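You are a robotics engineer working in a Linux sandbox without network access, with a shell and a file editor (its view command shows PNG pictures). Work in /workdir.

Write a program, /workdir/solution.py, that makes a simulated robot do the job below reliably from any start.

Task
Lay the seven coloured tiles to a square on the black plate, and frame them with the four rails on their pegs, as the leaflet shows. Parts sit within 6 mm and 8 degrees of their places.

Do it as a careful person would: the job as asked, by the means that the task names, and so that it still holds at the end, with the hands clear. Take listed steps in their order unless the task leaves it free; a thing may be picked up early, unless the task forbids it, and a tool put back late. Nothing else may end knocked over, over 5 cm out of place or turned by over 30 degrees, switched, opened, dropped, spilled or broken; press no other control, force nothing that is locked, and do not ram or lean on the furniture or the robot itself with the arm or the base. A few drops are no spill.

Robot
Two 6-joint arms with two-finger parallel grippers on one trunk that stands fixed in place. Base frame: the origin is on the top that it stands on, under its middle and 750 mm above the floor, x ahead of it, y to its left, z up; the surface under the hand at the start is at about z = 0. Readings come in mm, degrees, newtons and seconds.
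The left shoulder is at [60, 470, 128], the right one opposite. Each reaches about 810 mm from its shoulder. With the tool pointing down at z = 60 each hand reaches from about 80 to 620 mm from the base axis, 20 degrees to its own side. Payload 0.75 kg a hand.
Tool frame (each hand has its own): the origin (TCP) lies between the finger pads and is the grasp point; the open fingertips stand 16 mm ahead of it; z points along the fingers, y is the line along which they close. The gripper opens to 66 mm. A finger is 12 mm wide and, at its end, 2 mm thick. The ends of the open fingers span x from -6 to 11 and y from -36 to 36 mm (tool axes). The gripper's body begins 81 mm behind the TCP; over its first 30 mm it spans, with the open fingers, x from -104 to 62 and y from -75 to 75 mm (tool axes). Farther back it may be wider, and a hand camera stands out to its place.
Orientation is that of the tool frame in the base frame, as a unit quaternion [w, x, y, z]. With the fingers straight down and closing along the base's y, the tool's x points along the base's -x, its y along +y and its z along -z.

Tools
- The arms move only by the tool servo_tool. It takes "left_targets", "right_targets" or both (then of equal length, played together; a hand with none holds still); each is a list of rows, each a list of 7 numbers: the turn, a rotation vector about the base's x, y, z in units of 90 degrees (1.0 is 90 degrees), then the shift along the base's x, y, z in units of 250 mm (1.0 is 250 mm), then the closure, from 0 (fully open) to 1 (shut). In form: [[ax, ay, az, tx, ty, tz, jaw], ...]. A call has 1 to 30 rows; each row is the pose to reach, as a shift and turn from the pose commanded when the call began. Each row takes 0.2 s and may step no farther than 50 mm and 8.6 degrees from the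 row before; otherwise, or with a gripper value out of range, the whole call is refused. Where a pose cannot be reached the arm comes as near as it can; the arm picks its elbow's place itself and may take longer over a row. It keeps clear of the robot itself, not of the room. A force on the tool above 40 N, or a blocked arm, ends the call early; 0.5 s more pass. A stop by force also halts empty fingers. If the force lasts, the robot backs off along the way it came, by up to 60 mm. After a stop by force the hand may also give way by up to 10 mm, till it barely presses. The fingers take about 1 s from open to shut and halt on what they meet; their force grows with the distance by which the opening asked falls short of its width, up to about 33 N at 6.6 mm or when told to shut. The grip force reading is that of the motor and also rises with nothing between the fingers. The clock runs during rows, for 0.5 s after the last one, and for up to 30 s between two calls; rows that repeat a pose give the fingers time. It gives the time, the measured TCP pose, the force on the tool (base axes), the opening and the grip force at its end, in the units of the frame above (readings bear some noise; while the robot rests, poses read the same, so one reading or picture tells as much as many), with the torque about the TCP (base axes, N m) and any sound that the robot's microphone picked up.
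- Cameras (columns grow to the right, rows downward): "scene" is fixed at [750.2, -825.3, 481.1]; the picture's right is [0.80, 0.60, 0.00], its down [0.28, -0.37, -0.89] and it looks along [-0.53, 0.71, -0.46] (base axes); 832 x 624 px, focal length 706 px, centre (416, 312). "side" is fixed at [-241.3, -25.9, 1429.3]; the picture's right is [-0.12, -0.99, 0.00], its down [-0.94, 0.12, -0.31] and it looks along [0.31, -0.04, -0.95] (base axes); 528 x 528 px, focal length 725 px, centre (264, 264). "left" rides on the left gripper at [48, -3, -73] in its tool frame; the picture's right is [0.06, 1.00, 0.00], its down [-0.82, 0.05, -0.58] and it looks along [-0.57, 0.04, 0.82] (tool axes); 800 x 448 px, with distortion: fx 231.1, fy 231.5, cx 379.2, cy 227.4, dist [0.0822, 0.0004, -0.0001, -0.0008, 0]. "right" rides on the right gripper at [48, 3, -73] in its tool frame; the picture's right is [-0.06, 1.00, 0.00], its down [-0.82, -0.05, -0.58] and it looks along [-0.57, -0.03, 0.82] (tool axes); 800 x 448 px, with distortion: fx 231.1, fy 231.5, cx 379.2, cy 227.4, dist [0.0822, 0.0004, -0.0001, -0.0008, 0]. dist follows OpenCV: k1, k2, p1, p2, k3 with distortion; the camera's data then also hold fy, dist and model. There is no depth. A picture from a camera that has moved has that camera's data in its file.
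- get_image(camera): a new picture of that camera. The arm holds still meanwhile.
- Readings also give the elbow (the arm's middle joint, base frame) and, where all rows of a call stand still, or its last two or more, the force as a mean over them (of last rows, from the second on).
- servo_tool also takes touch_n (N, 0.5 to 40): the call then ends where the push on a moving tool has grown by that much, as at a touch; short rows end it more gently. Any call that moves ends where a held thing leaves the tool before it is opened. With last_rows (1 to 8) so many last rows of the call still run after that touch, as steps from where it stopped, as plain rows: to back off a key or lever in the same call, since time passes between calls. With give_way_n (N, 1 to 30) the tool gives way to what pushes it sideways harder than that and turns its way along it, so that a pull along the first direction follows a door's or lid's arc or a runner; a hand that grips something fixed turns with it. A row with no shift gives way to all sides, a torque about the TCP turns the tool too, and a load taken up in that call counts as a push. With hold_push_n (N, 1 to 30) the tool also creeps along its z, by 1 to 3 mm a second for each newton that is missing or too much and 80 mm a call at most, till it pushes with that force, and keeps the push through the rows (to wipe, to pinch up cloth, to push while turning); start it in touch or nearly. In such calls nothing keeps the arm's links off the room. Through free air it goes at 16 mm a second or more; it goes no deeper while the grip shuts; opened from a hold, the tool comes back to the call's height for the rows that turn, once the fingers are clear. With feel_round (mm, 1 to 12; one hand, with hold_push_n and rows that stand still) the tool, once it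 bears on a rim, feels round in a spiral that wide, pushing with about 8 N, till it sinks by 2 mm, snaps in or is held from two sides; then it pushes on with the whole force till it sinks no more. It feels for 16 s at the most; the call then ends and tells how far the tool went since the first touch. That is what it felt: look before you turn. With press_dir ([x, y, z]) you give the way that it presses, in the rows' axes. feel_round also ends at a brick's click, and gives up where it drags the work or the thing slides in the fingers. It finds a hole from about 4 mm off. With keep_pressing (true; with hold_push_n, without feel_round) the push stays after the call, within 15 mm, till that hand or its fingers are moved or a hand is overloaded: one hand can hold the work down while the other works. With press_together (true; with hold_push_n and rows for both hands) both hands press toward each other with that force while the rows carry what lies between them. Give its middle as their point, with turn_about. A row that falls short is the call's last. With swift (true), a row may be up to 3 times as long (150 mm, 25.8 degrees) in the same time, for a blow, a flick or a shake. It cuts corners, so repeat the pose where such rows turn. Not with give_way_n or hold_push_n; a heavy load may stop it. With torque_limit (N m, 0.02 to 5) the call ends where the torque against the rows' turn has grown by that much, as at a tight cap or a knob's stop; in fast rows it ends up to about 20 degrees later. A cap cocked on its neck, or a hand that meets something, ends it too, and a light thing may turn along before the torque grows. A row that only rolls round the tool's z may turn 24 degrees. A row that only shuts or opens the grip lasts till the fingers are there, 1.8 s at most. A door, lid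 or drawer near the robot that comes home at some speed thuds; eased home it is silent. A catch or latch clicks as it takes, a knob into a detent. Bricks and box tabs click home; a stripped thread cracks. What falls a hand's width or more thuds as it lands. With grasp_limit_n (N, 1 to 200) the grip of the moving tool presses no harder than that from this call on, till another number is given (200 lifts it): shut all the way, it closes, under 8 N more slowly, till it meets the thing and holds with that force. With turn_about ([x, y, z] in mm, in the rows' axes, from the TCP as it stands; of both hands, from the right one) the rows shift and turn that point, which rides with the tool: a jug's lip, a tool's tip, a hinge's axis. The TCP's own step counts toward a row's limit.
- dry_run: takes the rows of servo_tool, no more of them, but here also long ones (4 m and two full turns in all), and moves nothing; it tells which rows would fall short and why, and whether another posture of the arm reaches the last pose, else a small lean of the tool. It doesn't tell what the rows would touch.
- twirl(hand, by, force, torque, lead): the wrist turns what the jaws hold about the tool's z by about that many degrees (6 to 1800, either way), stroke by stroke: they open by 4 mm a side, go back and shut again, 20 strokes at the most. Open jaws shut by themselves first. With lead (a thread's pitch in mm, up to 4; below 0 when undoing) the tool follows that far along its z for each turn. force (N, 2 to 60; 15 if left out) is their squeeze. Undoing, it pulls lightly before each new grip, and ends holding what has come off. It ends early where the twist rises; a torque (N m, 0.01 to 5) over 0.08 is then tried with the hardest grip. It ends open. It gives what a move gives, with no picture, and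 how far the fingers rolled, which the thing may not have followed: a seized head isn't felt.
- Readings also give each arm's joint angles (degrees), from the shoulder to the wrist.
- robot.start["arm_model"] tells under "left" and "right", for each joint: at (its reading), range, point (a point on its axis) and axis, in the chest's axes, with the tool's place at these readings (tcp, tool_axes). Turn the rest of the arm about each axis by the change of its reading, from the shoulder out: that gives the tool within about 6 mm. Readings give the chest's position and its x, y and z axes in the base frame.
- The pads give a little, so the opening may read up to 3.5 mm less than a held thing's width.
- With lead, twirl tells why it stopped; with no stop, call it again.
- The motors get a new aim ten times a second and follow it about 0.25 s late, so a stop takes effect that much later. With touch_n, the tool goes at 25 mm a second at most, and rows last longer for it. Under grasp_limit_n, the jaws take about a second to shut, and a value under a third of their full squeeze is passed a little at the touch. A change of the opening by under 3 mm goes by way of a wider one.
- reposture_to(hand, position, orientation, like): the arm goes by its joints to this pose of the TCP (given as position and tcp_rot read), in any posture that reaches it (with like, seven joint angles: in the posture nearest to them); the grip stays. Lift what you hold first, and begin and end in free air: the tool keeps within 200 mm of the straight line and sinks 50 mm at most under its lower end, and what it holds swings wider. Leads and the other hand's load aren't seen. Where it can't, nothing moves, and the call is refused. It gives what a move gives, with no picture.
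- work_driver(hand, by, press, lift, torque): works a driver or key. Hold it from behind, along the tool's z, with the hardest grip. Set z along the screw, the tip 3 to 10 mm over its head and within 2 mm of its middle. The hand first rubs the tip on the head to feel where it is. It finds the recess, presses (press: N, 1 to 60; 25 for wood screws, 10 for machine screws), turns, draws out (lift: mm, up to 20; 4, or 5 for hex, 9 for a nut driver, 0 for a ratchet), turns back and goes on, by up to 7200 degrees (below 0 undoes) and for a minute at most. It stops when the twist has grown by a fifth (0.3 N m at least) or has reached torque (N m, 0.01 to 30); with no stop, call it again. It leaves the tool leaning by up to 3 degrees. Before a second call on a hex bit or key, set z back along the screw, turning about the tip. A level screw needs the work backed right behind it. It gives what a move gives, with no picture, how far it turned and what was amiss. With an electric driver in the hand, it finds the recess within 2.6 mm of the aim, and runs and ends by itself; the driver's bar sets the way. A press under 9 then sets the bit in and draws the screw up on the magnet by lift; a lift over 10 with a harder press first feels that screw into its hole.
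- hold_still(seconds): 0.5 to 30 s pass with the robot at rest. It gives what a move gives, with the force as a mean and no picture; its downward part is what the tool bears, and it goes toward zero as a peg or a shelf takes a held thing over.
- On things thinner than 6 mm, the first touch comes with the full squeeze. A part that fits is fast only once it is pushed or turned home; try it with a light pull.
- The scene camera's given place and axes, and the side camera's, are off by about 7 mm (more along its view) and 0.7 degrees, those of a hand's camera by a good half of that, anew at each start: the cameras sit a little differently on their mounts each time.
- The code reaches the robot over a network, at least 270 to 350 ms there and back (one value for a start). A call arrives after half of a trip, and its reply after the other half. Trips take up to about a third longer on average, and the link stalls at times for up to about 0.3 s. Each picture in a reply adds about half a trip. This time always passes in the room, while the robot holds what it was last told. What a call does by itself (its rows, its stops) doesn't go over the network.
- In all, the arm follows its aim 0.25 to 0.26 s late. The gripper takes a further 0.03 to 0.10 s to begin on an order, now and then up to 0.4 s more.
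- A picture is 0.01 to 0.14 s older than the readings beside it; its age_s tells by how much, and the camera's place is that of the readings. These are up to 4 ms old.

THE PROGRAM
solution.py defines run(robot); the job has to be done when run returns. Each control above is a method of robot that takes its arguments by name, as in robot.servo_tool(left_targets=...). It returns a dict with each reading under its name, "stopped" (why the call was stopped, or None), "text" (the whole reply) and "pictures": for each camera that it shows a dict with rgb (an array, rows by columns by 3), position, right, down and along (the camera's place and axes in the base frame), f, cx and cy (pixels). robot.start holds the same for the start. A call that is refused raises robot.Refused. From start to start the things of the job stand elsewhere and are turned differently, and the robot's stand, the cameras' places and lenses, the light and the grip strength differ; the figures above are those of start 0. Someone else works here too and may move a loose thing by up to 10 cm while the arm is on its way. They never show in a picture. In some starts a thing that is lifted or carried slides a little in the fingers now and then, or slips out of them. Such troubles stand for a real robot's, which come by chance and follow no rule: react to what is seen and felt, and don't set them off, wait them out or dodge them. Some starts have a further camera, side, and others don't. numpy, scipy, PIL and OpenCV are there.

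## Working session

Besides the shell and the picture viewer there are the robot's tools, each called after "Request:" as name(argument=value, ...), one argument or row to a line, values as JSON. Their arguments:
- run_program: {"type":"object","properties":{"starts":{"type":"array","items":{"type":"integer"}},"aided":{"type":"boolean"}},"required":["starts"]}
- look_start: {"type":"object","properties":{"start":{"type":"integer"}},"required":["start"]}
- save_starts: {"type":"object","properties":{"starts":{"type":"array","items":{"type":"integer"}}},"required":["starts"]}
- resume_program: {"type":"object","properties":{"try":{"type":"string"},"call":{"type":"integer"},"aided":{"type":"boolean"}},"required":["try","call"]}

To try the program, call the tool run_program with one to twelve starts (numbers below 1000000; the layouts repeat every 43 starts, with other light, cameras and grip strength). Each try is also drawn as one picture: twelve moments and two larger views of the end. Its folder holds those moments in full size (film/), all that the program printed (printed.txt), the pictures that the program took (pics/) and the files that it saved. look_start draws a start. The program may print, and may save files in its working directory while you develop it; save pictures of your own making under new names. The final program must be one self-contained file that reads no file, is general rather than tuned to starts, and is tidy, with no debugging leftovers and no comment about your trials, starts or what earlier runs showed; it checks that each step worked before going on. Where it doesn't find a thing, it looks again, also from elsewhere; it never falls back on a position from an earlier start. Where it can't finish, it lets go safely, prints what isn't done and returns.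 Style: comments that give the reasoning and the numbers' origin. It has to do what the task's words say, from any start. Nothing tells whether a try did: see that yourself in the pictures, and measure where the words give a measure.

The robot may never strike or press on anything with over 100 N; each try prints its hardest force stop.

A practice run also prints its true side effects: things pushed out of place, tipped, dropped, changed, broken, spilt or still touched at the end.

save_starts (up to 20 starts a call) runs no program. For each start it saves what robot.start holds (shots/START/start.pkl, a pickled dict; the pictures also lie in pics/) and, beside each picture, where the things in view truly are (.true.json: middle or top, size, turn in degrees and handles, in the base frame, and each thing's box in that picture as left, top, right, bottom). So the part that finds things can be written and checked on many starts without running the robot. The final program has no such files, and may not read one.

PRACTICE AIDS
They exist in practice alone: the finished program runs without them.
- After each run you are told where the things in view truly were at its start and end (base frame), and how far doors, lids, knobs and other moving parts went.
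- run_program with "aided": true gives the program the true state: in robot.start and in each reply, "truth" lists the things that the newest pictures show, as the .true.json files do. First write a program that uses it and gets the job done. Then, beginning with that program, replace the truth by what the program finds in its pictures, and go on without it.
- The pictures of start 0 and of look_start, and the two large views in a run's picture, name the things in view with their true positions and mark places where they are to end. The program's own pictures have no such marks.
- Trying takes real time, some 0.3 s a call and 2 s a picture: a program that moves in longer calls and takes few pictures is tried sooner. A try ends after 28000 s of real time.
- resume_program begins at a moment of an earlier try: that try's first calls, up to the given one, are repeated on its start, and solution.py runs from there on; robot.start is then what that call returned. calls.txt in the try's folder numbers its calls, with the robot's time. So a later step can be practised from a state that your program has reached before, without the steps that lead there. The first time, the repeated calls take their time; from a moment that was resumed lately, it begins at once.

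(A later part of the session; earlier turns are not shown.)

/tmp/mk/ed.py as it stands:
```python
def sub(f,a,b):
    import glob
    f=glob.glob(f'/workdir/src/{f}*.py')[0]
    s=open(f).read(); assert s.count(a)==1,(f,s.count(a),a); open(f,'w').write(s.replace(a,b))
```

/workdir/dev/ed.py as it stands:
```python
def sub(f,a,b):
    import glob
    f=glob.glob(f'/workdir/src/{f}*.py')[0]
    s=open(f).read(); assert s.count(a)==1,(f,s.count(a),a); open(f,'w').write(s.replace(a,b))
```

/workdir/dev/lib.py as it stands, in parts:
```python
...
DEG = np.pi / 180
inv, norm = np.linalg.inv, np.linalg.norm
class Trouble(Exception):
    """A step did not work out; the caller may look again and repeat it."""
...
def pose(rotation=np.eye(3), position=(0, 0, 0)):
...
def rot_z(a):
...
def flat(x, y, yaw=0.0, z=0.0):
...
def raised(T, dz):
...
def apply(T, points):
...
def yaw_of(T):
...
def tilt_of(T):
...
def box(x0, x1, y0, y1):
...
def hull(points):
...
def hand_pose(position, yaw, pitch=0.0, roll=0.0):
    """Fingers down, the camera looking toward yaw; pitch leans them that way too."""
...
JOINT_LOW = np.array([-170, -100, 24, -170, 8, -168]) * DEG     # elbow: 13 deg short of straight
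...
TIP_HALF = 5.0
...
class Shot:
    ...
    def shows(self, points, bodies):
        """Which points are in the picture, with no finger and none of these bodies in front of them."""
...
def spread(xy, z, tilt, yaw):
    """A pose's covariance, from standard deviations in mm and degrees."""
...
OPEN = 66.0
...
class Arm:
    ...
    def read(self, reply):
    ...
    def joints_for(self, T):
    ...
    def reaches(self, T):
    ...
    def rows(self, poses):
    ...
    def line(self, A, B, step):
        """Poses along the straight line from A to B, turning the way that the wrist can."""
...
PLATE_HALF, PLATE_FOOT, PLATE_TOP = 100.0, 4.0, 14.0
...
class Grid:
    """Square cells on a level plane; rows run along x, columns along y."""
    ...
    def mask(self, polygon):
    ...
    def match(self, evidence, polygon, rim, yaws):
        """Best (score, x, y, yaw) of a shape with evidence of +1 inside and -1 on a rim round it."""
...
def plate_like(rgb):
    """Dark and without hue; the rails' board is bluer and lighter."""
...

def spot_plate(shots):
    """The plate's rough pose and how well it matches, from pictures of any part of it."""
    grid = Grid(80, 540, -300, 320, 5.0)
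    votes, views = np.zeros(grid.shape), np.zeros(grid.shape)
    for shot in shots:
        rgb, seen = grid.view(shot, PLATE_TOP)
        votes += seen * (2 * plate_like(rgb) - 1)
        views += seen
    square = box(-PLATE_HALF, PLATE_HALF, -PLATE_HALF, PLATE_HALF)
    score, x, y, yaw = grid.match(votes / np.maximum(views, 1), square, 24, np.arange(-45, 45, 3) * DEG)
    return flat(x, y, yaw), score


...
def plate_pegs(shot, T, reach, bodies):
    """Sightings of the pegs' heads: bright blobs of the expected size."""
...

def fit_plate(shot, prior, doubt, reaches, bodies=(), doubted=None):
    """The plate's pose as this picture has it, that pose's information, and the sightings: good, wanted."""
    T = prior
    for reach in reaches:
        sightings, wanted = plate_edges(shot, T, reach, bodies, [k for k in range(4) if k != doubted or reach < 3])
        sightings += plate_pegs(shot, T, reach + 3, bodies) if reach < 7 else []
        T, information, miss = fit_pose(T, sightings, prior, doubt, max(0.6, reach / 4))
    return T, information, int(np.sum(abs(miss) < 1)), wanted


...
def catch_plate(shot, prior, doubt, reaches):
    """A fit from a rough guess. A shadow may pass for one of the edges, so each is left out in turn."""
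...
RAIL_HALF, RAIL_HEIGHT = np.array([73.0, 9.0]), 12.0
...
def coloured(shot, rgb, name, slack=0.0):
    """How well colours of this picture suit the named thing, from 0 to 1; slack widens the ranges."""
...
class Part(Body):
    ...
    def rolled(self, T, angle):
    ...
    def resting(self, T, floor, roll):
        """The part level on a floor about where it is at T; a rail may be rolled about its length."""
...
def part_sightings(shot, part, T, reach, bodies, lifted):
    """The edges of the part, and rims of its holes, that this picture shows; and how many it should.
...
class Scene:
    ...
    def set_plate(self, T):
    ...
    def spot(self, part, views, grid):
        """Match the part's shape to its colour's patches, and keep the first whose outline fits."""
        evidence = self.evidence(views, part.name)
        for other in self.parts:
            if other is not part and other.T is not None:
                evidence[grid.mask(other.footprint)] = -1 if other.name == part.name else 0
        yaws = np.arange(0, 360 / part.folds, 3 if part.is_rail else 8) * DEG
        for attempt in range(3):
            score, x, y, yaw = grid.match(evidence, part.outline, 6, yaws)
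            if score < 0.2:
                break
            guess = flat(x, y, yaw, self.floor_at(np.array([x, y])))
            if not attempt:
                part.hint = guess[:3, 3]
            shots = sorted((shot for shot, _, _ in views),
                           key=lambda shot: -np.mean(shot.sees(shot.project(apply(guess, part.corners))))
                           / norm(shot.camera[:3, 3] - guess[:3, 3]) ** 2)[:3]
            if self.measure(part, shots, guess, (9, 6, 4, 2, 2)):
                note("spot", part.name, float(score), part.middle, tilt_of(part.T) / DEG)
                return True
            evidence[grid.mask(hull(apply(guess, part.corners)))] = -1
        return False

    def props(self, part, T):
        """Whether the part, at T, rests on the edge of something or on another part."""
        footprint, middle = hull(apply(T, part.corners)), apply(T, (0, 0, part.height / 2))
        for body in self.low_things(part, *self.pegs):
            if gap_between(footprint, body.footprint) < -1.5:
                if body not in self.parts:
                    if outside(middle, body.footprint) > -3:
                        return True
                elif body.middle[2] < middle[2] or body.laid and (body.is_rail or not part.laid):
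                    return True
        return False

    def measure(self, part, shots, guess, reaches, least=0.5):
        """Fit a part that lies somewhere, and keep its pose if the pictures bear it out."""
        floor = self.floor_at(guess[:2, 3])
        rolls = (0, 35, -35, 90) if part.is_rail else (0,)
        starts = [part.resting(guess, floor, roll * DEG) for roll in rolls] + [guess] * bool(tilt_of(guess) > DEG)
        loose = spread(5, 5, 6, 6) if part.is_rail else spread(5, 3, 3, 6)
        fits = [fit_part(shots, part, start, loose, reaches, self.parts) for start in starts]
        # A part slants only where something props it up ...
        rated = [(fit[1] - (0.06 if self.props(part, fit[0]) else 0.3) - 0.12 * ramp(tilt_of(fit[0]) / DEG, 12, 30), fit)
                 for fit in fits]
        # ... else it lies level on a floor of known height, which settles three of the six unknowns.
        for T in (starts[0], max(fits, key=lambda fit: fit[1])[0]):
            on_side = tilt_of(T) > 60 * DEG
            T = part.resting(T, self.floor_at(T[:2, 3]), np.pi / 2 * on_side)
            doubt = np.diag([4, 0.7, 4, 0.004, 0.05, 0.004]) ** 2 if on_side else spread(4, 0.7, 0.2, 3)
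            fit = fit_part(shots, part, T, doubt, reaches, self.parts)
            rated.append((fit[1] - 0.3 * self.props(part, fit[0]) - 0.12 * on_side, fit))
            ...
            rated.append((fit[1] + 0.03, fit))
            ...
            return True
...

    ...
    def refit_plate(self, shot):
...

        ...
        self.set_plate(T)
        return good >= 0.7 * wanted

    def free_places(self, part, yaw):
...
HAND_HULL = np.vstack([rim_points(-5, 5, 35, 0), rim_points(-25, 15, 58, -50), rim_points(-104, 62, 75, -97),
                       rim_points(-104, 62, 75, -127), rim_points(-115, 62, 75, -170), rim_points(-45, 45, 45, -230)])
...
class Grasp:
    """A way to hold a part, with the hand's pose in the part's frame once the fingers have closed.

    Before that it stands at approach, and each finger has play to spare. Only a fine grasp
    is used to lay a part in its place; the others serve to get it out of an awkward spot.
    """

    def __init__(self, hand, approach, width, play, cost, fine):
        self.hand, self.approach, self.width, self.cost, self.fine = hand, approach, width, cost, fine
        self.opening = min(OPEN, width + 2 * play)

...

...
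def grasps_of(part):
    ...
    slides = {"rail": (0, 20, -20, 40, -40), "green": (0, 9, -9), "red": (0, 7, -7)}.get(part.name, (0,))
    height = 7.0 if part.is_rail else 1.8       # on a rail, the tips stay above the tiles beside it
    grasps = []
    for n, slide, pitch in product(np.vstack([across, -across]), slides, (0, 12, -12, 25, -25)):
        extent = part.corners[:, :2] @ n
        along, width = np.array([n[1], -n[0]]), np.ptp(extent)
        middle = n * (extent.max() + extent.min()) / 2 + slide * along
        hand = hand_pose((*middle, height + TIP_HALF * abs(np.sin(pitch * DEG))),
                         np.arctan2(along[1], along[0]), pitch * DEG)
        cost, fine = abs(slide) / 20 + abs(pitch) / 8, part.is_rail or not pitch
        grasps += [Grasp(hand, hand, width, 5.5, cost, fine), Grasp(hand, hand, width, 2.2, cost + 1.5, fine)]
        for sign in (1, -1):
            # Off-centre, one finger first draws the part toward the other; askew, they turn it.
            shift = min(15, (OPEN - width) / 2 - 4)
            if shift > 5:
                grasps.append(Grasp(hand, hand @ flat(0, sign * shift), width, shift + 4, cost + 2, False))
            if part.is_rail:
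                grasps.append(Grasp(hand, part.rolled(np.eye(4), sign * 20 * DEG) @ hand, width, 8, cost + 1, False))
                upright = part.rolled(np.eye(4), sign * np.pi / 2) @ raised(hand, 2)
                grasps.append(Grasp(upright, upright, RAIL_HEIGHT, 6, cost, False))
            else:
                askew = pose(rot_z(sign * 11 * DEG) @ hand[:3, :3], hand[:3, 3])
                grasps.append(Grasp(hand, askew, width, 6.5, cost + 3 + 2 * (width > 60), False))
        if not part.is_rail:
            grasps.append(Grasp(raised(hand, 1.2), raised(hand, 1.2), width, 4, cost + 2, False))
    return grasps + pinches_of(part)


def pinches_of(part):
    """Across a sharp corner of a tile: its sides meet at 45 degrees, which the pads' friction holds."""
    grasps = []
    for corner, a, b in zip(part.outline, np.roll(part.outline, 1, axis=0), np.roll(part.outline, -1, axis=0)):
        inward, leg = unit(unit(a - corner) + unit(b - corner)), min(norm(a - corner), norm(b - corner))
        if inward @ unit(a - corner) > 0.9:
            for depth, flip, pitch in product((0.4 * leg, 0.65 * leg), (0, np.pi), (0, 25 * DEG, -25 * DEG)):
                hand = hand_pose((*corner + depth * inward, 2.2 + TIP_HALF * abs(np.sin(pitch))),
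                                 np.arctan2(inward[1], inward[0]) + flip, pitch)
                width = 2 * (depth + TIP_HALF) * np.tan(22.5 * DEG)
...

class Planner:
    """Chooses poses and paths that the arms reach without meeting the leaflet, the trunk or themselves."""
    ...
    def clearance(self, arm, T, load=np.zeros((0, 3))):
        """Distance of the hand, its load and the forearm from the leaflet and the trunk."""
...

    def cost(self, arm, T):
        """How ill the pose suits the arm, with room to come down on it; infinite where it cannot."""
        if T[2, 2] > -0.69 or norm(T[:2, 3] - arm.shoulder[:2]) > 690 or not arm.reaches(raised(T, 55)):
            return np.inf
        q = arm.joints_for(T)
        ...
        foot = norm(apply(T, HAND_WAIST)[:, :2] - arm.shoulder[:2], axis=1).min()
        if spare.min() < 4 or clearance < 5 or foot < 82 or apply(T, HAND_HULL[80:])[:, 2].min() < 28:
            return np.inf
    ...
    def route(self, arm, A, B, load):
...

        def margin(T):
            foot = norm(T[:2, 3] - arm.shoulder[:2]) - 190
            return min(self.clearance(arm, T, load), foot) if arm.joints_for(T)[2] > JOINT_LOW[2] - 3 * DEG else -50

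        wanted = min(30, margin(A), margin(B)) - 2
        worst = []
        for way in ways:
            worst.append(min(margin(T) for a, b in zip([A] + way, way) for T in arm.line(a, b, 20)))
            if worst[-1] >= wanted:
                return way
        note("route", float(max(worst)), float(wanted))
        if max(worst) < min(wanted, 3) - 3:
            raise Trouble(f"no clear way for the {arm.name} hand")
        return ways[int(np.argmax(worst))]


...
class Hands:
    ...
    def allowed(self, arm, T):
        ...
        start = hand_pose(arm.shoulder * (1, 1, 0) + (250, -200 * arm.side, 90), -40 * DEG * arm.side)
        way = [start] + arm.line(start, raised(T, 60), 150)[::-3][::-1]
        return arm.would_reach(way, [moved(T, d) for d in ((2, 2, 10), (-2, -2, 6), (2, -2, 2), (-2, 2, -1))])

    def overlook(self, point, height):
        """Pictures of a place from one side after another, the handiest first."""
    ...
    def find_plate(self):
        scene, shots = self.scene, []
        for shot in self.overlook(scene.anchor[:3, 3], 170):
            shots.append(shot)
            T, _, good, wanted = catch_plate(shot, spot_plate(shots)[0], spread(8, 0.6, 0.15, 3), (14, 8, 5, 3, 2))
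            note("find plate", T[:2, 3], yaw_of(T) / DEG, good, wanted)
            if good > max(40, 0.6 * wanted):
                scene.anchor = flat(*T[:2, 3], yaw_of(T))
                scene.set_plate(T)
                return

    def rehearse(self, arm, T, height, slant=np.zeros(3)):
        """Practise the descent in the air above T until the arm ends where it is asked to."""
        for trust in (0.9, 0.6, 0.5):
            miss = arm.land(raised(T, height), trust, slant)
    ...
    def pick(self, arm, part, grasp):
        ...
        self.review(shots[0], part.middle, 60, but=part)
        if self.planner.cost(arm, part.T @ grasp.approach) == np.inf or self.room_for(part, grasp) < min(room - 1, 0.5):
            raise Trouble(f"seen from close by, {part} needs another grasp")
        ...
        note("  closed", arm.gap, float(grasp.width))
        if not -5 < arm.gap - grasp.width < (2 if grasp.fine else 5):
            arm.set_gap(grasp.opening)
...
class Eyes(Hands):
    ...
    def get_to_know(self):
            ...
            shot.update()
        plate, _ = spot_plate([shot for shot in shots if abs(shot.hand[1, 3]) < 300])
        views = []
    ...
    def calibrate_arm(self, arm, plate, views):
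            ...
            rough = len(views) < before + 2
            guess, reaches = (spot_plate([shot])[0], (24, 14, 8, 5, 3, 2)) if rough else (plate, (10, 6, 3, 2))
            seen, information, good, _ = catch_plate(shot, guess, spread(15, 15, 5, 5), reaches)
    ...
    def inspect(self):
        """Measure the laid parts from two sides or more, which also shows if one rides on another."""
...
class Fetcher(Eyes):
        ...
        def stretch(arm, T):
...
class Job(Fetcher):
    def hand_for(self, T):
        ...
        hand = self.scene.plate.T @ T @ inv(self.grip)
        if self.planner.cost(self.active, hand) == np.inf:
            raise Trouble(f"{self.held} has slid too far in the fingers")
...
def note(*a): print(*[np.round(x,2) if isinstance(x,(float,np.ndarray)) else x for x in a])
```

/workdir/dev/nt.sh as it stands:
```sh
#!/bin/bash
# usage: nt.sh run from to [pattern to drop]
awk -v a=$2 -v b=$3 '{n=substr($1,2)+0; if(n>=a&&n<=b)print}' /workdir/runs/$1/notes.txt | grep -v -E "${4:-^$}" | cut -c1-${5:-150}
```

```bash
cd /workdir && for s in 15 29; do grep -E "overhang|nudge" runs/025_start$s/notes.txt | awk '/overhang/||substr($1,2)+0>'$((s==15?560:440)) | cut -c1-110; done; dev/nt.sh 025_start15 706 710 "laid|measure|move|plate" 100; dev/nt.sh 025_start15 836 882 "laid|measure|move|plate|held|rehearse" 100
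```

```text
[569] nudge purple 0 right 1.13 1.2 at -1.5 from [-3.27  4.85  0.73  0.  ]
[586] nudge yellow 0 left 4.33 1.2 at 10.5 from [-1.11  3.84  0.64  0.6 ]
[612] nudge purple 1 right 2.37 1.2 at -7.5 from [-4.41 -1.19  0.22 -0.44]
[636] nudge red 1 right 0.04 1.2 at 4.5 from [-1.19 -0.33  1.04 -2.79]
[660] nudge purple 0 right 2.48 1.8 at -1.5 from [ 2.03 -0.45  0.88 -2.1 ]
[675] overhang [1.19, 0.91, -0.82, -1.71]
[709] overhang [1.14, 0.89, -0.88, -1.72]
[815] overhang [0.86, 0.05, -0.76, -1.71]
[442] nudge purple 0 left 0.47 1.2 at -1.5 from [-2.67  4.37  0.93  0.07]
[457] nudge red 3 left 0.45 1.2 at 0.0 from [-3.14 -0.71  0.86 -0.22]
[484] nudge purple 1 left 2.73 1.2 at -9.0 from [-2.98 -1.8   0.82 -0.32]
[498] nudge yellow 0 left 2.76 1.2 at 10.5 from [-0.42  2.36  0.45  0.22]
[513] overhang [0.61, 0.85, -1.68, -1.65]
[559] overhang [0.77, 0.82, -1.68, -1.79]
[709]   inspected pink [ 1.45 -1.62  0.46 -0.26] 0.06 False
[709]   inspected blue [ 1.71 -1.3   0.47 -0.18] 0.03 False
[709]   inspected yellow [ 0.84 -0.68  0.29 -0.77] 0.03 False
[709]   inspected orange [ 2.14 -1.53  0.59 -0.14] 0.01 False
[709]   inspected red [ 2.25 -1.3   0.96 -0.37] 0.03 False
[709]   inspected purple [ 1.28 -3.09  0.97 -0.23] 0.06 False
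[709]   inspected green [ 1.98 -1.76  0.82  0.01] 0.07 False
[709]   inspected rail [ 0.56 -0.55  0.53 -0.12] 0.02 False
[709]   inspected rail [-0.05 -0.53  0.45 -0.02] 0.04 False
[709]   inspected rail [-0.09  0.19  0.19 -0.12] 0.04 False
[709] KEPT
[709] overhang [1.14, 0.89, -0.88, -1.72]
[709] KEPT
[710] fetch rail right 8.96 5.12
[840]   entry [0. 0.] [-0.29 -0.17  0.92] [-0.6  1.  -0.7]
[841]   seat 3.0 [-0.29 -0.22  9.23] [-3.5  6.1 11.2]
[845]   entry [0. 0.] [0.05 0.02 1.25] [-1.6  3.1 -0.3]
[846]   seat 3.0 [ 0.45 -1.18  9.46] [ 0.8 -2.4 16.4]
[852]   entry [0.9 0. ] [-0.61 -1.03  1.11] [ 1.9 -4.6  1.8]
[853]   seat 3.0 [-0.41 -1.48  9.52] [-1.1  2.6 14.7]
[858]   entry [0.  0.9] [0.02 0.61 0.62] [ 3.  -5.3 -0.5]
[859]   seat 3.0 [-0.21  0.04  1.8 ] [ 1.5 -3.1  8.9]
[860]   seat -2.0 [-0.2  -0.04  1.72] [ 1.4 -5.6 11. ]
[861]   seated [-0.08  1.15  1.06 -0.18] 0.13
[862]   release 4.0 tips [-73.55  -8.54  20.12]
[863]   released 25.7 tips [-73.64  -8.19  20.61]
[879]   inspected pink [ 0.86 -0.57  0.22  0.4 ] 0.04 False
[879]   inspected blue [ 1.68 -0.67  0.42  0.08] 0.02 False
[879]   inspected yellow [ 0.75 -0.51  0.05 -0.52] 0.01 False
[879]   inspected orange [ 1.87 -0.86  0.24  0.02] 0.02 False
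[879]   inspected red [ 2.19 -0.53 -0.01  0.27] 0.01 True
[879]   inspected purple [ 0.69 -2.13  0.26 -0.31] 0.01 False
[879]   inspected green [ 1.68 -0.87  0.23 -0.05] 0.0 False
[879]   inspected rail [0.68 0.17 0.15 0.  ] 0.1 False
[879]   inspected rail [ 0.33 -0.18  0.3   0.45] 0.0 False
[879]   inspected rail [ 0.16  0.22  0.27 -0.37] 0.11 False
[879]   inspected rail [-0.22 -0.56  0.31  0.1 ] 0.02 False
[879] KEPT
[882] real 2346.8 cpu 123.16
```

```bash
cd /workdir && python3 dev/top.py 025_start15 706 709 808
```

```text
(no output)
```

View /workdir/v/a.png

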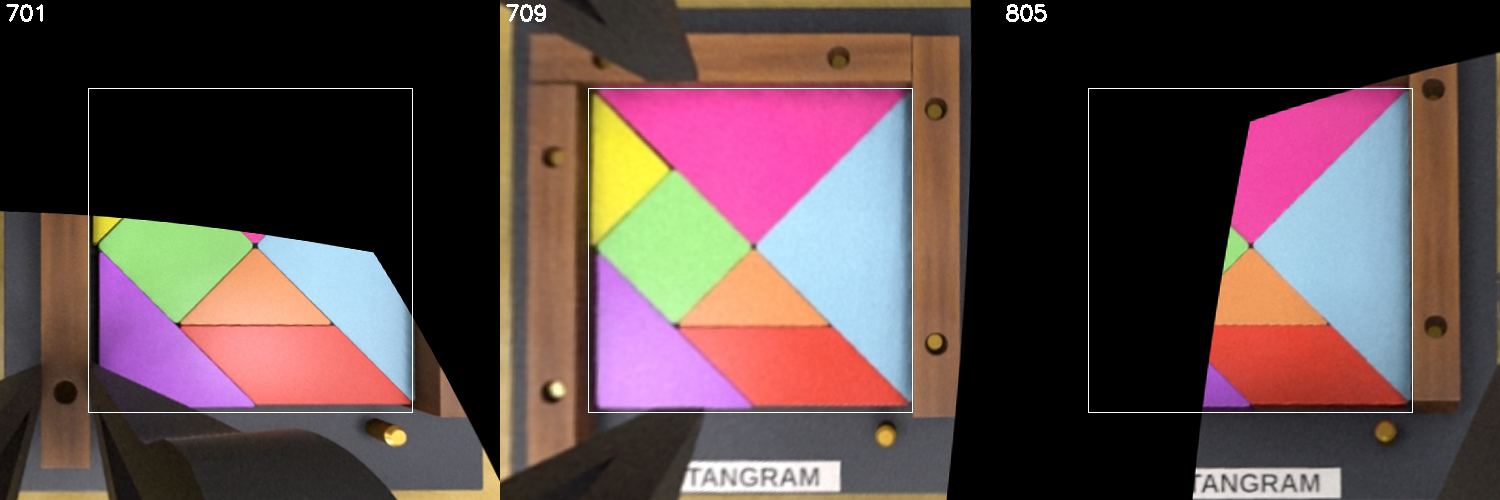

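```bash
cd /workdir && python3 - <<'E'
import sys;sys.path.insert(0,'dev')
from ed import sub
# ---- plate
sub('p4','''def spot_plate(shots):
    """The plate's rough pose and how well it matches, from pictures of any part of it."""
    grid = Grid(80, 540, -300, 320, 5.0)
    votes, views = np.zeros(grid.shape), np.zeros(grid.shape)
    for shot in shots:
        rgb, seen = grid.view(shot, PLATE_TOP)
        votes += seen * (2 * plate_like(rgb) - 1)
        views += seen
    square = box(-PLATE_HALF, PLATE_HALF, -PLATE_HALF, PLATE_HALF)
    score, x, y, yaw = grid.match(votes / np.maximum(views, 1), square, 24, np.arange(-45, 45, 3) * DEG)
    return flat(x, y, yaw), score
''','''def spot_plate(shots, laid=(), board=None):
    """The plate's rough pose, from pictures of any part of it; the laid parts count as plate, the board does not."""
    grid = Grid(80, 540, -300, 320, 5.0)
    votes, views = np.zeros(grid.shape), np.zeros(grid.shape)
    for shot in shots:
        rgb, seen = grid.view(shot, PLATE_TOP)
        votes += seen * (2 * np.max([plate_like(rgb)] + [coloured(shot, rgb, part.name) for part in laid], axis=0) - 1)
        views += seen
    evidence = votes / np.maximum(views, 1)
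    if board is not None and board.T is not None:
        evidence[grid.mask(board.footprint)] = -1
    square = box(-PLATE_HALF, PLATE_HALF, -PLATE_HALF, PLATE_HALF)
    return flat(*grid.match(evidence, square, 24, np.arange(-45, 45, 3) * DEG)[1:])
''')
sub('p4','''def fit_plate(shot, prior, doubt, reaches, bodies=(), doubted=None):''','''def plate_rails(shot, T, reach, bodies):
    """Sightings of the mounted rails. They have half a millimetre of play on their pegs, and so less say."""
    sightings, wanted = [], 0
    for rail in bodies:
        if rail.is_rail and rail.laid:
            found, count = part_sightings(shot, rail, T @ rail.home, reach, bodies, False)
            sightings += [(shot, camera, apply(rail.home, points), planes, 0.2 * weights)
                          for _, camera, points, planes, weights in found]
            wanted += count
    return sightings, wanted


def fit_plate(shot, prior, doubt, reaches, bodies=(), doubted=None):''')
sub('p4','''        sightings += plate_pegs(shot, T, reach + 3, bodies) if reach < 7 else []
''','''        if reach < 7:
            rails, count = plate_rails(shot, T, reach, bodies)
            sightings, wanted = sightings + rails + plate_pegs(shot, T, reach + 3, bodies), wanted + count
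''')
sub('p9','plate, _ = spot_plate([shot for shot in shots if abs(shot.hand[1, 3]) < 300])','plate = spot_plate([shot for shot in shots if abs(shot.hand[1, 3]) < 300])')
sub('p9','(spot_plate([shot])[0], (24','(spot_plate([shot]), (24')
sub('p6','        return good >= 0.7 * wanted\n','        return good >= 0.6 * wanted - 4\n')
sub('p8','''        scene, shots = self.scene, []
        for shot in self.overlook(scene.anchor[:3, 3], 170):
            shots.append(shot)
            T, _, good, wanted = catch_plate(shot, spot_plate(shots)[0], spread(8, 0.6, 0.15, 3), (14, 8, 5, 3, 2))
            note("find plate", T[:2, 3], yaw_of(T) / DEG, good, wanted)
            if good > max(40, 0.6 * wanted):
                scene.anchor = flat(*T[:2, 3], yaw_of(T))
                scene.set_plate(T)
                return
''','''        """Look at the plate from higher up. If it has been moved, that was by 100 mm at the most."""
        scene, shots = self.scene, []
        for shot in self.overlook(scene.anchor[:3, 3], 170):
            if self.plate_seen:
                return
            shots.append(shot)
            guess = spot_plate(shots, [part for part in scene.parts if part.laid], scene.board)
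            T, _, good, wanted = catch_plate(shot, guess, spread(8, 0.6, 0.15, 3), (14, 8, 5, 3, 2))
            note("find plate", T[:2, 3], yaw_of(T) / DEG, good, wanted)
            if good > max(40, 0.6 * wanted) and norm(T[:2, 3] - scene.anchor[:2, 3]) < 120:
                scene.anchor = flat(*T[:2, 3], yaw_of(T))
                scene.set_plate(T)
                return
        raise Trouble("the plate is not to be made out")
''')
sub('p9','''        scene, shots = self.scene, []
        unsure = laid = [part for part in scene.parts if part.laid]
        for shot in self.overlook(scene.anchor[:3, 3], 105):
            if not self.plate_seen:
                self.find_plate()
                shots = []
                continue
            # Pictures from different postures agree best if each is referred to the plate that it shows.
            shot.camera = scene.anchor @ inv(scene.plate.T) @ shot.camera
            scene.set_plate(scene.anchor)
            shots.append(shot)
            if len(shots) > 1:
''','''        scene, shots, cameras = self.scene, [], []
        unsure = laid = [part for part in scene.parts if part.laid]
        for shot in self.overlook(scene.anchor[:3, 3], 105):
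            if not self.plate_seen:
                before = scene.anchor
                self.find_plate()
                if norm(scene.anchor[:2, 3] - before[:2, 3]) > 5:
                    return self.inspect()
                continue
            # Pictures from different postures agree best if each is referred to the plate that it shows.
            shots.append(shot)
            cameras.append(inv(scene.plate.T) @ shot.camera)
            scene.set_plate(scene.anchor)
            for view, camera in zip(shots, cameras):
                view.camera = scene.anchor @ camera
            if len(shots) > 1:
''')
# ---- measuring and spotting
sub('p6','''        rolls = (0, 35, -35, 90) if part.is_rail else (0,)
        starts = [part.resting(guess, floor, roll * DEG) for roll in rolls] + [guess] * bool(tilt_of(guess) > DEG)
        loose = spread(5, 5, 6, 6) if part.is_rail else spread(5, 3, 3, 6)
''','''        rolls, loose = ((0, 35, -35, 90), spread(5, 5, 6, 6)) if part.is_rail and not part.laid \\
            else ((0,), spread(5, 3, 3, 6))
        starts = [part.resting(guess, floor, roll * DEG) for roll in rolls] + [guess] * bool(tilt_of(guess) > DEG)
''')
sub('p6','''                evidence[grid.mask(other.footprint)] = -1 if other.name == part.name else 0
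''','''                # Another part may hide this one, or lie under it; a rail is never found twice.
                there = grid.mask(other.footprint)
                evidence[there] = -1 if other.name == part.name else 0.7 * evidence[there].clip(0)
''')
sub('p6','''            if self.measure(part, shots, guess, (9, 6, 4, 2, 2)):
                note("spot", part.name, float(score), part.middle, tilt_of(part.T) / DEG)
                return True
            evidence[grid.mask(hull(apply(guess, part.corners)))] = -1
        return False
''','''            there = grid.mask(hull(apply(guess, part.corners)))
            if evidence[there].mean() > 0.15 and self.measure(part, shots, guess, (9, 6, 4, 2, 2)):
                note("spot", part.name, float(score), float(evidence[there].mean()), part.middle, tilt_of(part.T) / DEG)
                return
            evidence[there] = -1
''')
sub('p6','''                elif body.middle[2] < middle[2] or body.laid and (body.is_rail or not part.laid):
                    return True
''','''                elif body.middle[2] < middle[2] or body.laid and not (part.laid and part.is_rail >= body.is_rail):
                    return True
''')
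# ---- routes
sub('p7','''        def margin(T):
            foot = norm(T[:2, 3] - arm.shoulder[:2]) - 190
            return min(self.clearance(arm, T, load), foot) if arm.joints_for(T)[2] > JOINT_LOW[2] - 3 * DEG else -50

        wanted = min(30, margin(A), margin(B)) - 2
        worst = []
        for way in ways:
            worst.append(min(margin(T) for a, b in zip([A] + way, way) for T in arm.line(a, b, 20)))
            if worst[-1] >= wanted:
                return way
        note("route", float(max(worst)), float(wanted))
        if max(worst) < min(wanted, 3) - 3:
            raise Trouble(f"no clear way for the {arm.name} hand")
        return ways[int(np.argmax(worst))]
''','''        def margins(T):
            """From the leaflet and the trunk, from the arm's own foot, and from its full stretch."""
            return np.array([self.clearance(arm, T, load), norm(T[:2, 3] - arm.shoulder[:2]) - 190,
                             30 + 10 * (arm.joints_for(T)[2] - JOINT_LOW[2]) / DEG])

        # On the way, no margin may get smaller than 30 mm, or than it is at either end.
        wanted = np.min([np.full(3, 30), margins(A), margins(B)], axis=0) - 2
        least = []
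        for way in ways:
            least.append(np.min([margins(T) for a, b in zip([A] + way, way) for T in arm.line(a, b, 20)], axis=0))
            if np.all(least[-1] >= wanted):
                return way
        best = np.min(least - wanted, axis=1).argmax()
        note("route", least[best], wanted)
        if np.any(least[best] < np.minimum(wanted, 5) - 2):
            raise Trouble(f"no clear way for the {arm.name} hand")
        return ways[best]
''')
sub('p7','''    def cost(self, arm, T):
        """How ill the pose suits the arm, with room to come down on it; infinite where it cannot."""
        if T[2, 2] > -0.69 or norm(T[:2, 3] - arm.shoulder[:2]) > 690 or not arm.reaches(raised(T, 55)):
            return np.inf''','''    def cost(self, arm, T, grace=0):
        """How ill the pose suits the arm, with room to come down on it; infinite where it cannot.

        grace (mm or degrees) lets a chosen pose stand when a closer look has shifted it a little.
        """
        if T[2, 2] > -0.69 or norm(T[:2, 3] - arm.shoulder[:2]) > 690 or not arm.reaches(raised(T, 55 - 10 * grace)):
            return np.inf''')
sub('p7','''        if spare.min() < 4 or clearance < 5 or foot < 82 or apply(T, HAND_HULL[80:])[:, 2].min() < 28:''',
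'''        if min(spare.min() - 4, clearance - 7, foot - 84, apply(T, HAND_HULL[80:])[:, 2].min() - 28) < -grace:''')
sub('p8','''if self.planner.cost(arm, part.T @ grasp.approach) == np.inf or self''','''if self.planner.cost(arm, part.T @ grasp.approach, 3) == np.inf or self''')
sub('pb','self.planner.cost(self.active, hand) == np.inf','self.planner.cost(self.active, hand, 3) == np.inf')
sub('p8','''        way = [start] + arm.line(start, raised(T, 60), 150)[::-3][::-1]
''','''        # Near its own body the robot only edges on, row by row: so the last stretch has many rows.
        way = [start] + arm.line(start, raised(T, 60), 150)[::-3][::-1] + [raised(T, h) for h in (45, 30, 20, 12, 10)]
''')
# ---- grasps
s=open('src/p7_reach.py').read()
a=s.index('def pinches_of');b=s.index('class Planner')
s=s[:a]+s[b:]
open('src/p7_reach.py','w').write(s)
sub('p7','    return grasps + pinches_of(part)\n','    return grasps\n')
sub('p7','''    Before that it stands at approach, and each finger has play to spare. Only a fine grasp
    is used to lay a part in its place; the others serve to get it out of an awkward spot.
    """

    def __init__(self, hand, approach, width, play, cost, fine):
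        self.hand, self.approach, self.width, self.cost, self.fine = hand, approach, width, cost, fine
''','''    Before that it stands at approach, and each finger has play to spare. cost rates it for taking the
    part, clumsiness for laying it; where that is infinite, it only gets a part out of an awkward spot.
    """

    def __init__(self, hand, approach, width, play, cost, clumsiness=np.inf):
        self.hand, self.approach, self.width, self.cost, self.clumsiness = hand, approach, width, cost, clumsiness
''')
s=open('src/p7_reach.py').read()
a=s.index("    height = 7.0 if part.is_rail else 1.8");b=s.index('class Planner')
s=s[:a]+'''    grasps = []
    for n, slide, pitch in product(np.vstack([across, -across]), slides, (0, 12, -12, 25, -25)):
        extent = part.corners[:, :2] @ n
        along, width = np.array([n[1], -n[0]]), np.ptp(extent)
        if part.is_rail:
            # The tips stay above the tiles beside it. Off its middle or at a slant, a rail is hard to aim.
            place, height, clumsiness = slide, 7.0, (slide / 20) ** 2 + 1.5 * (pitch / 12) ** 2
        elif pitch:
            # Only the lower corner of a slanted fingertip gets beside a tile: that goes low and to the middle.
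            place, height, clumsiness = slide + 0.12 * pitch, 0.6, np.inf
        else:
            place, height, clumsiness = slide, 1.8, 0.0
        middle = n * (extent.max() + extent.min()) / 2 + place * along
        hand = hand_pose((*middle, height + TIP_HALF * abs(np.sin(pitch * DEG))),
                         np.arctan2(along[1], along[0]), pitch * DEG)
        cost = abs(slide) / 20 + abs(pitch) / 8
        grasps += [Grasp(hand, hand, width, 5.5, cost, clumsiness), Grasp(hand, hand, width, 2.2, cost + 1.5, clumsiness)]
        for sign in (1, -1):
            # Off-centre, one finger first draws the part toward the other; askew, they turn it.
            shift = min(15, (OPEN - width) / 2 - 4)
            if shift > 5:
                grasps.append(Grasp(hand, hand @ flat(0, sign * shift), width, shift + 4, cost + 2))
            if part.is_rail:
                grasps.append(Grasp(hand, part.rolled(np.eye(4), sign * 20 * DEG) @ hand, width, 8, cost + 1))
                upright = part.rolled(np.eye(4), sign * np.pi / 2) @ raised(hand, 2)
                grasps.append(Grasp(upright, upright, RAIL_HEIGHT, 6, cost))
            else:
                askew = pose(rot_z(sign * 11 * DEG) @ hand[:3, :3], hand[:3, 3])
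                grasps.append(Grasp(hand, askew, width, 6.5, cost + 3 + 2 * (width > 60)))
        if not part.is_rail:
            grasps.append(Grasp(raised(hand, 1.2), raised(hand, 1.2), width, 4, cost + 2))
    return grasps


'''+s[b:]
open('src/p7_reach.py','w').write(s)
sub('p8','if not -5 < arm.gap - grasp.width < (2 if grasp.fine else 5):','if not -3.8 < arm.gap - grasp.width < 2:        # the pads give by up to 3.5 mm')
E
python3 - <<'E'
import sys;sys.path.insert(0,'/workdir/dev')
import numpy as np
from lib import *
T=hand_pose((0,0,0),0,25*DEG);print(apply(T,[(5,0,0),(-5,0,0),(0,0,-50)]))
E
cat resume.sh; ls dev/t*.py | tail -3
```

```text
[[ -4.53153894   0.          -2.11309131]
 [  4.53153894   0.           2.11309131]
 [-21.13091309   0.          45.31538935]]
#!/bin/bash
# usage: resume.sh run call expfile : builds with the state kept at that call
cd /workdir
python3 - "$@" <<'PY'
import sys,pickle,zlib,base64
K=pickle.load(open(f'runs/{sys.argv[1]}/keep.pkl','rb'));c=int(sys.argv[2])
print('kept at',list(K['states']))
s=base64.b64encode(zlib.compress(K['states'][c])).decode()
open('dev/_r.py','w').write(open('dev/x5.py').read()+f"\nimport zlib,base64\nSTATE=zlib.decompress(base64.b64decode('{s}'));BASE={c}\n"
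 "def run(robot):\n    KEEP['base']=BASE\n    trial(restore(STATE,robot))\n"+open(sys.argv[3]).read())
PY
./build.sh dev/_r.py
dev/t3.py
dev/t4.py
dev/top.py
```

```bash
cd /workdir && ls && wc -l src/* && cat build.sh && cat src/pa_fetch.py
```

```text
__pycache__
build.sh
dev
pics
resume.sh
runs
sheet.py
shots
solution.py
src
start0
tab.py
v
   205 src/p1_geometry.py
   179 src/p2_camera.py
   181 src/p3_arm.py
   170 src/p4_plate.py
   157 src/p5_parts.py
   206 src/p6_scene.py
   163 src/p7_reach.py
   245 src/p8_hands.py
   173 src/p9_eyes.py
   103 src/pa_fetch.py
   281 src/pb_job.py
  2063 total
#!/bin/bash
# usage: build.sh [experiment file]  -> dev build; build.sh final -> clean build
cd /workdir
if [ "$1" = final ]; then cat src/p*.py | grep -v -E '^ *(note|keep)\(' > solution.py; else cat src/p*.py $1 dev/rec.py > solution.py; fi
cat src/p*.py > dev/lib.py; printf '\ndef note(*a): print(*[np.round(x,2) if isinstance(x,(float,np.ndarray)) else x for x in a])\n' >> dev/lib.py
python3 -m py_compile solution.py


# ------------------------------------------------------------ fetching parts

def cheapest(ways):
    """The ways that are possible at all, in the order of their cost, which each has in first place."""
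    return sorted((way for way in ways if way[0] < np.inf), key=lambda way: way[0])


class Fetcher(Eyes):
    """Getting a part into a hand that can lay it, by way of a free place if need be."""

    def ways_to_take(self, part, but=()):
        """(cost, arm, grasp) for taking the part where it lies, if the things in but were gone."""
        ways = []
        for grasp in self.grasps[part]:
            costs = cheapest((self.planner.cost(arm, part.T @ grasp.approach), arm) for arm in self.arms)
            tight = 24 * ramp(self.room_for(part, grasp, but), 2.5, -3.5) ** 2 if costs else 0
            ways += [(cost + grasp.cost + tight, arm, grasp) for cost, arm in costs]
        return cheapest(ways)

    def direct_ways(self, part, ways, goal):
        """(cost, arm, grasp, end) for those ways that also reach the goal; goal and end are in the plate frame."""
        return cheapest((cost + self.planner.cost(arm, self.scene.plate.T @ end @ grasp.hand), arm, grasp, end)
                        for cost, arm, grasp in ways if grasp.fine for end in part.alike(goal))

    def effort(self, part, but=()):
        return min((way[0] for way in self.ways_to_take(part, but)), default=np.inf)

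    def in_the_way(self, part):
        """A loose part that has to go first: it lies on this one, on the plate, or where the fingers must go."""
        scene = self.scene
        loose = [other for other in scene.parts if other is not part and other.T is not None and not other.laid]
        for other in loose:
            if other in scene.lying_on(part):
                return self.in_the_way(other) or other
        effort = self.effort(part)
        for other in loose:
            if not scene.lying_on(other):
                if other.middle[2] > PLATE_TOP and gap_between(other.footprint, scene.plate.footprint) < -12:
                    return other
                if effort > 4 and gap_between(other.footprint, part.footprint) < 20 \
                        and self.effort(other) + 2 < effort > self.effort(part, [other]) + 4:
                    return other
        return None

    def fetch(self, part, goal):
        """Take the part so that it can be laid at the goal. Returns the arm, and which like pose suits it."""
        if tilt_of(part.T) > 2 * DEG or self.effort(part) > 4 or self.scene.lying_on(part):
            self.examine(part.middle, 85)
        for detours in range(6):
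            other = self.in_the_way(part)
            if other:
                self.relocate(other)
                continue
            ways = self.ways_to_take(part)
            for cost, arm, grasp, end in self.direct_ways(part, ways, goal)[:12]:
                if cost < ways[0][0] + 6 + 3 * detours and self.allowed(arm, part.T @ grasp.approach) \
                        and self.allowed(arm, self.scene.plate.T @ end @ grasp.hand):
                    note("fetch", part.name, arm.name, float(cost), float(grasp.cost))
                    self.pick(arm, part, grasp)
                    return arm, end
            self.relocate(part)
        raise Trouble(f"no hand can bring {part} to its place")

    def relocate(self, part):
        """Move the part to a free place, from which one of the hands can bring it home."""
        way = next((way for way in self.ways_to_take(part)[:40] if self.allowed(way[1], part.T @ way[2].approach)), None)
        if way is None:
            raise Trouble(f"no hand can take {part}")
        _, arm, grasp = way
        T = self.free_place(arm, part, grasp.hand)
        note("relocate", part.name, arm.name, float(way[0]), float(grasp.cost), "to", T[:3, 3], yaw_of(T) / DEG)
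        self.pick(arm, part, grasp)
        self.set_down(arm, T)

    def free_place(self, arm, part, hand):
        """Where this arm best leaves the part; hand is the hand's pose in the part's frame."""
        cost, home = self.planner.cost, self.scene.plate.T @ part.home
        takers = []
        for taker in self.arms:
            takers += cheapest((cost(taker, end @ grasp.hand) + grasp.cost, taker, grasp)
                               for grasp in self.grasps[part] if grasp.fine and grasp.cost < 4.5
                               for end in part.alike(home))[:4]

        def stretch(arm, T):
            return 4 * ramp(abs(norm(T[:2, 3] - arm.shoulder[:2]) - 380), 90, 220)

        def remoteness(T):
            return 4 * ramp(norm(T[:2, 3]), 170, 100) + norm(T[:2, 3] - home[:2, 3]) / 200

        places = [T for yaw in np.arange(0, 360, 30) * DEG for T in self.scene.free_places(part, yaw)]
        places.sort(key=lambda T: remoteness(T) + stretch(arm, T)
                    + min((last + stretch(taker, T) for last, taker, _ in takers), default=0))
        # A rail that was taken on its side is leaned past its tipping point (34 degrees), and then falls flat.
        rolls = (50 * DEG, -50 * DEG) if tilt_of(hand) > 60 * DEG else (0,)
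        rated = cheapest((remoteness(T) + min([20] + [last + cost(taker, T @ grasp.hand) for last, taker, grasp in takers])
                          + cost(arm, rest @ hand), rest) for T in places[:400]
                         for rest in (part.resting(T, T[2, 3], roll) for roll in rolls))
        for _, T in rated[:20]:
            if self.allowed(arm, T @ hand):
                return T
        raise Trouble(f"there is no free place for {part}")
```

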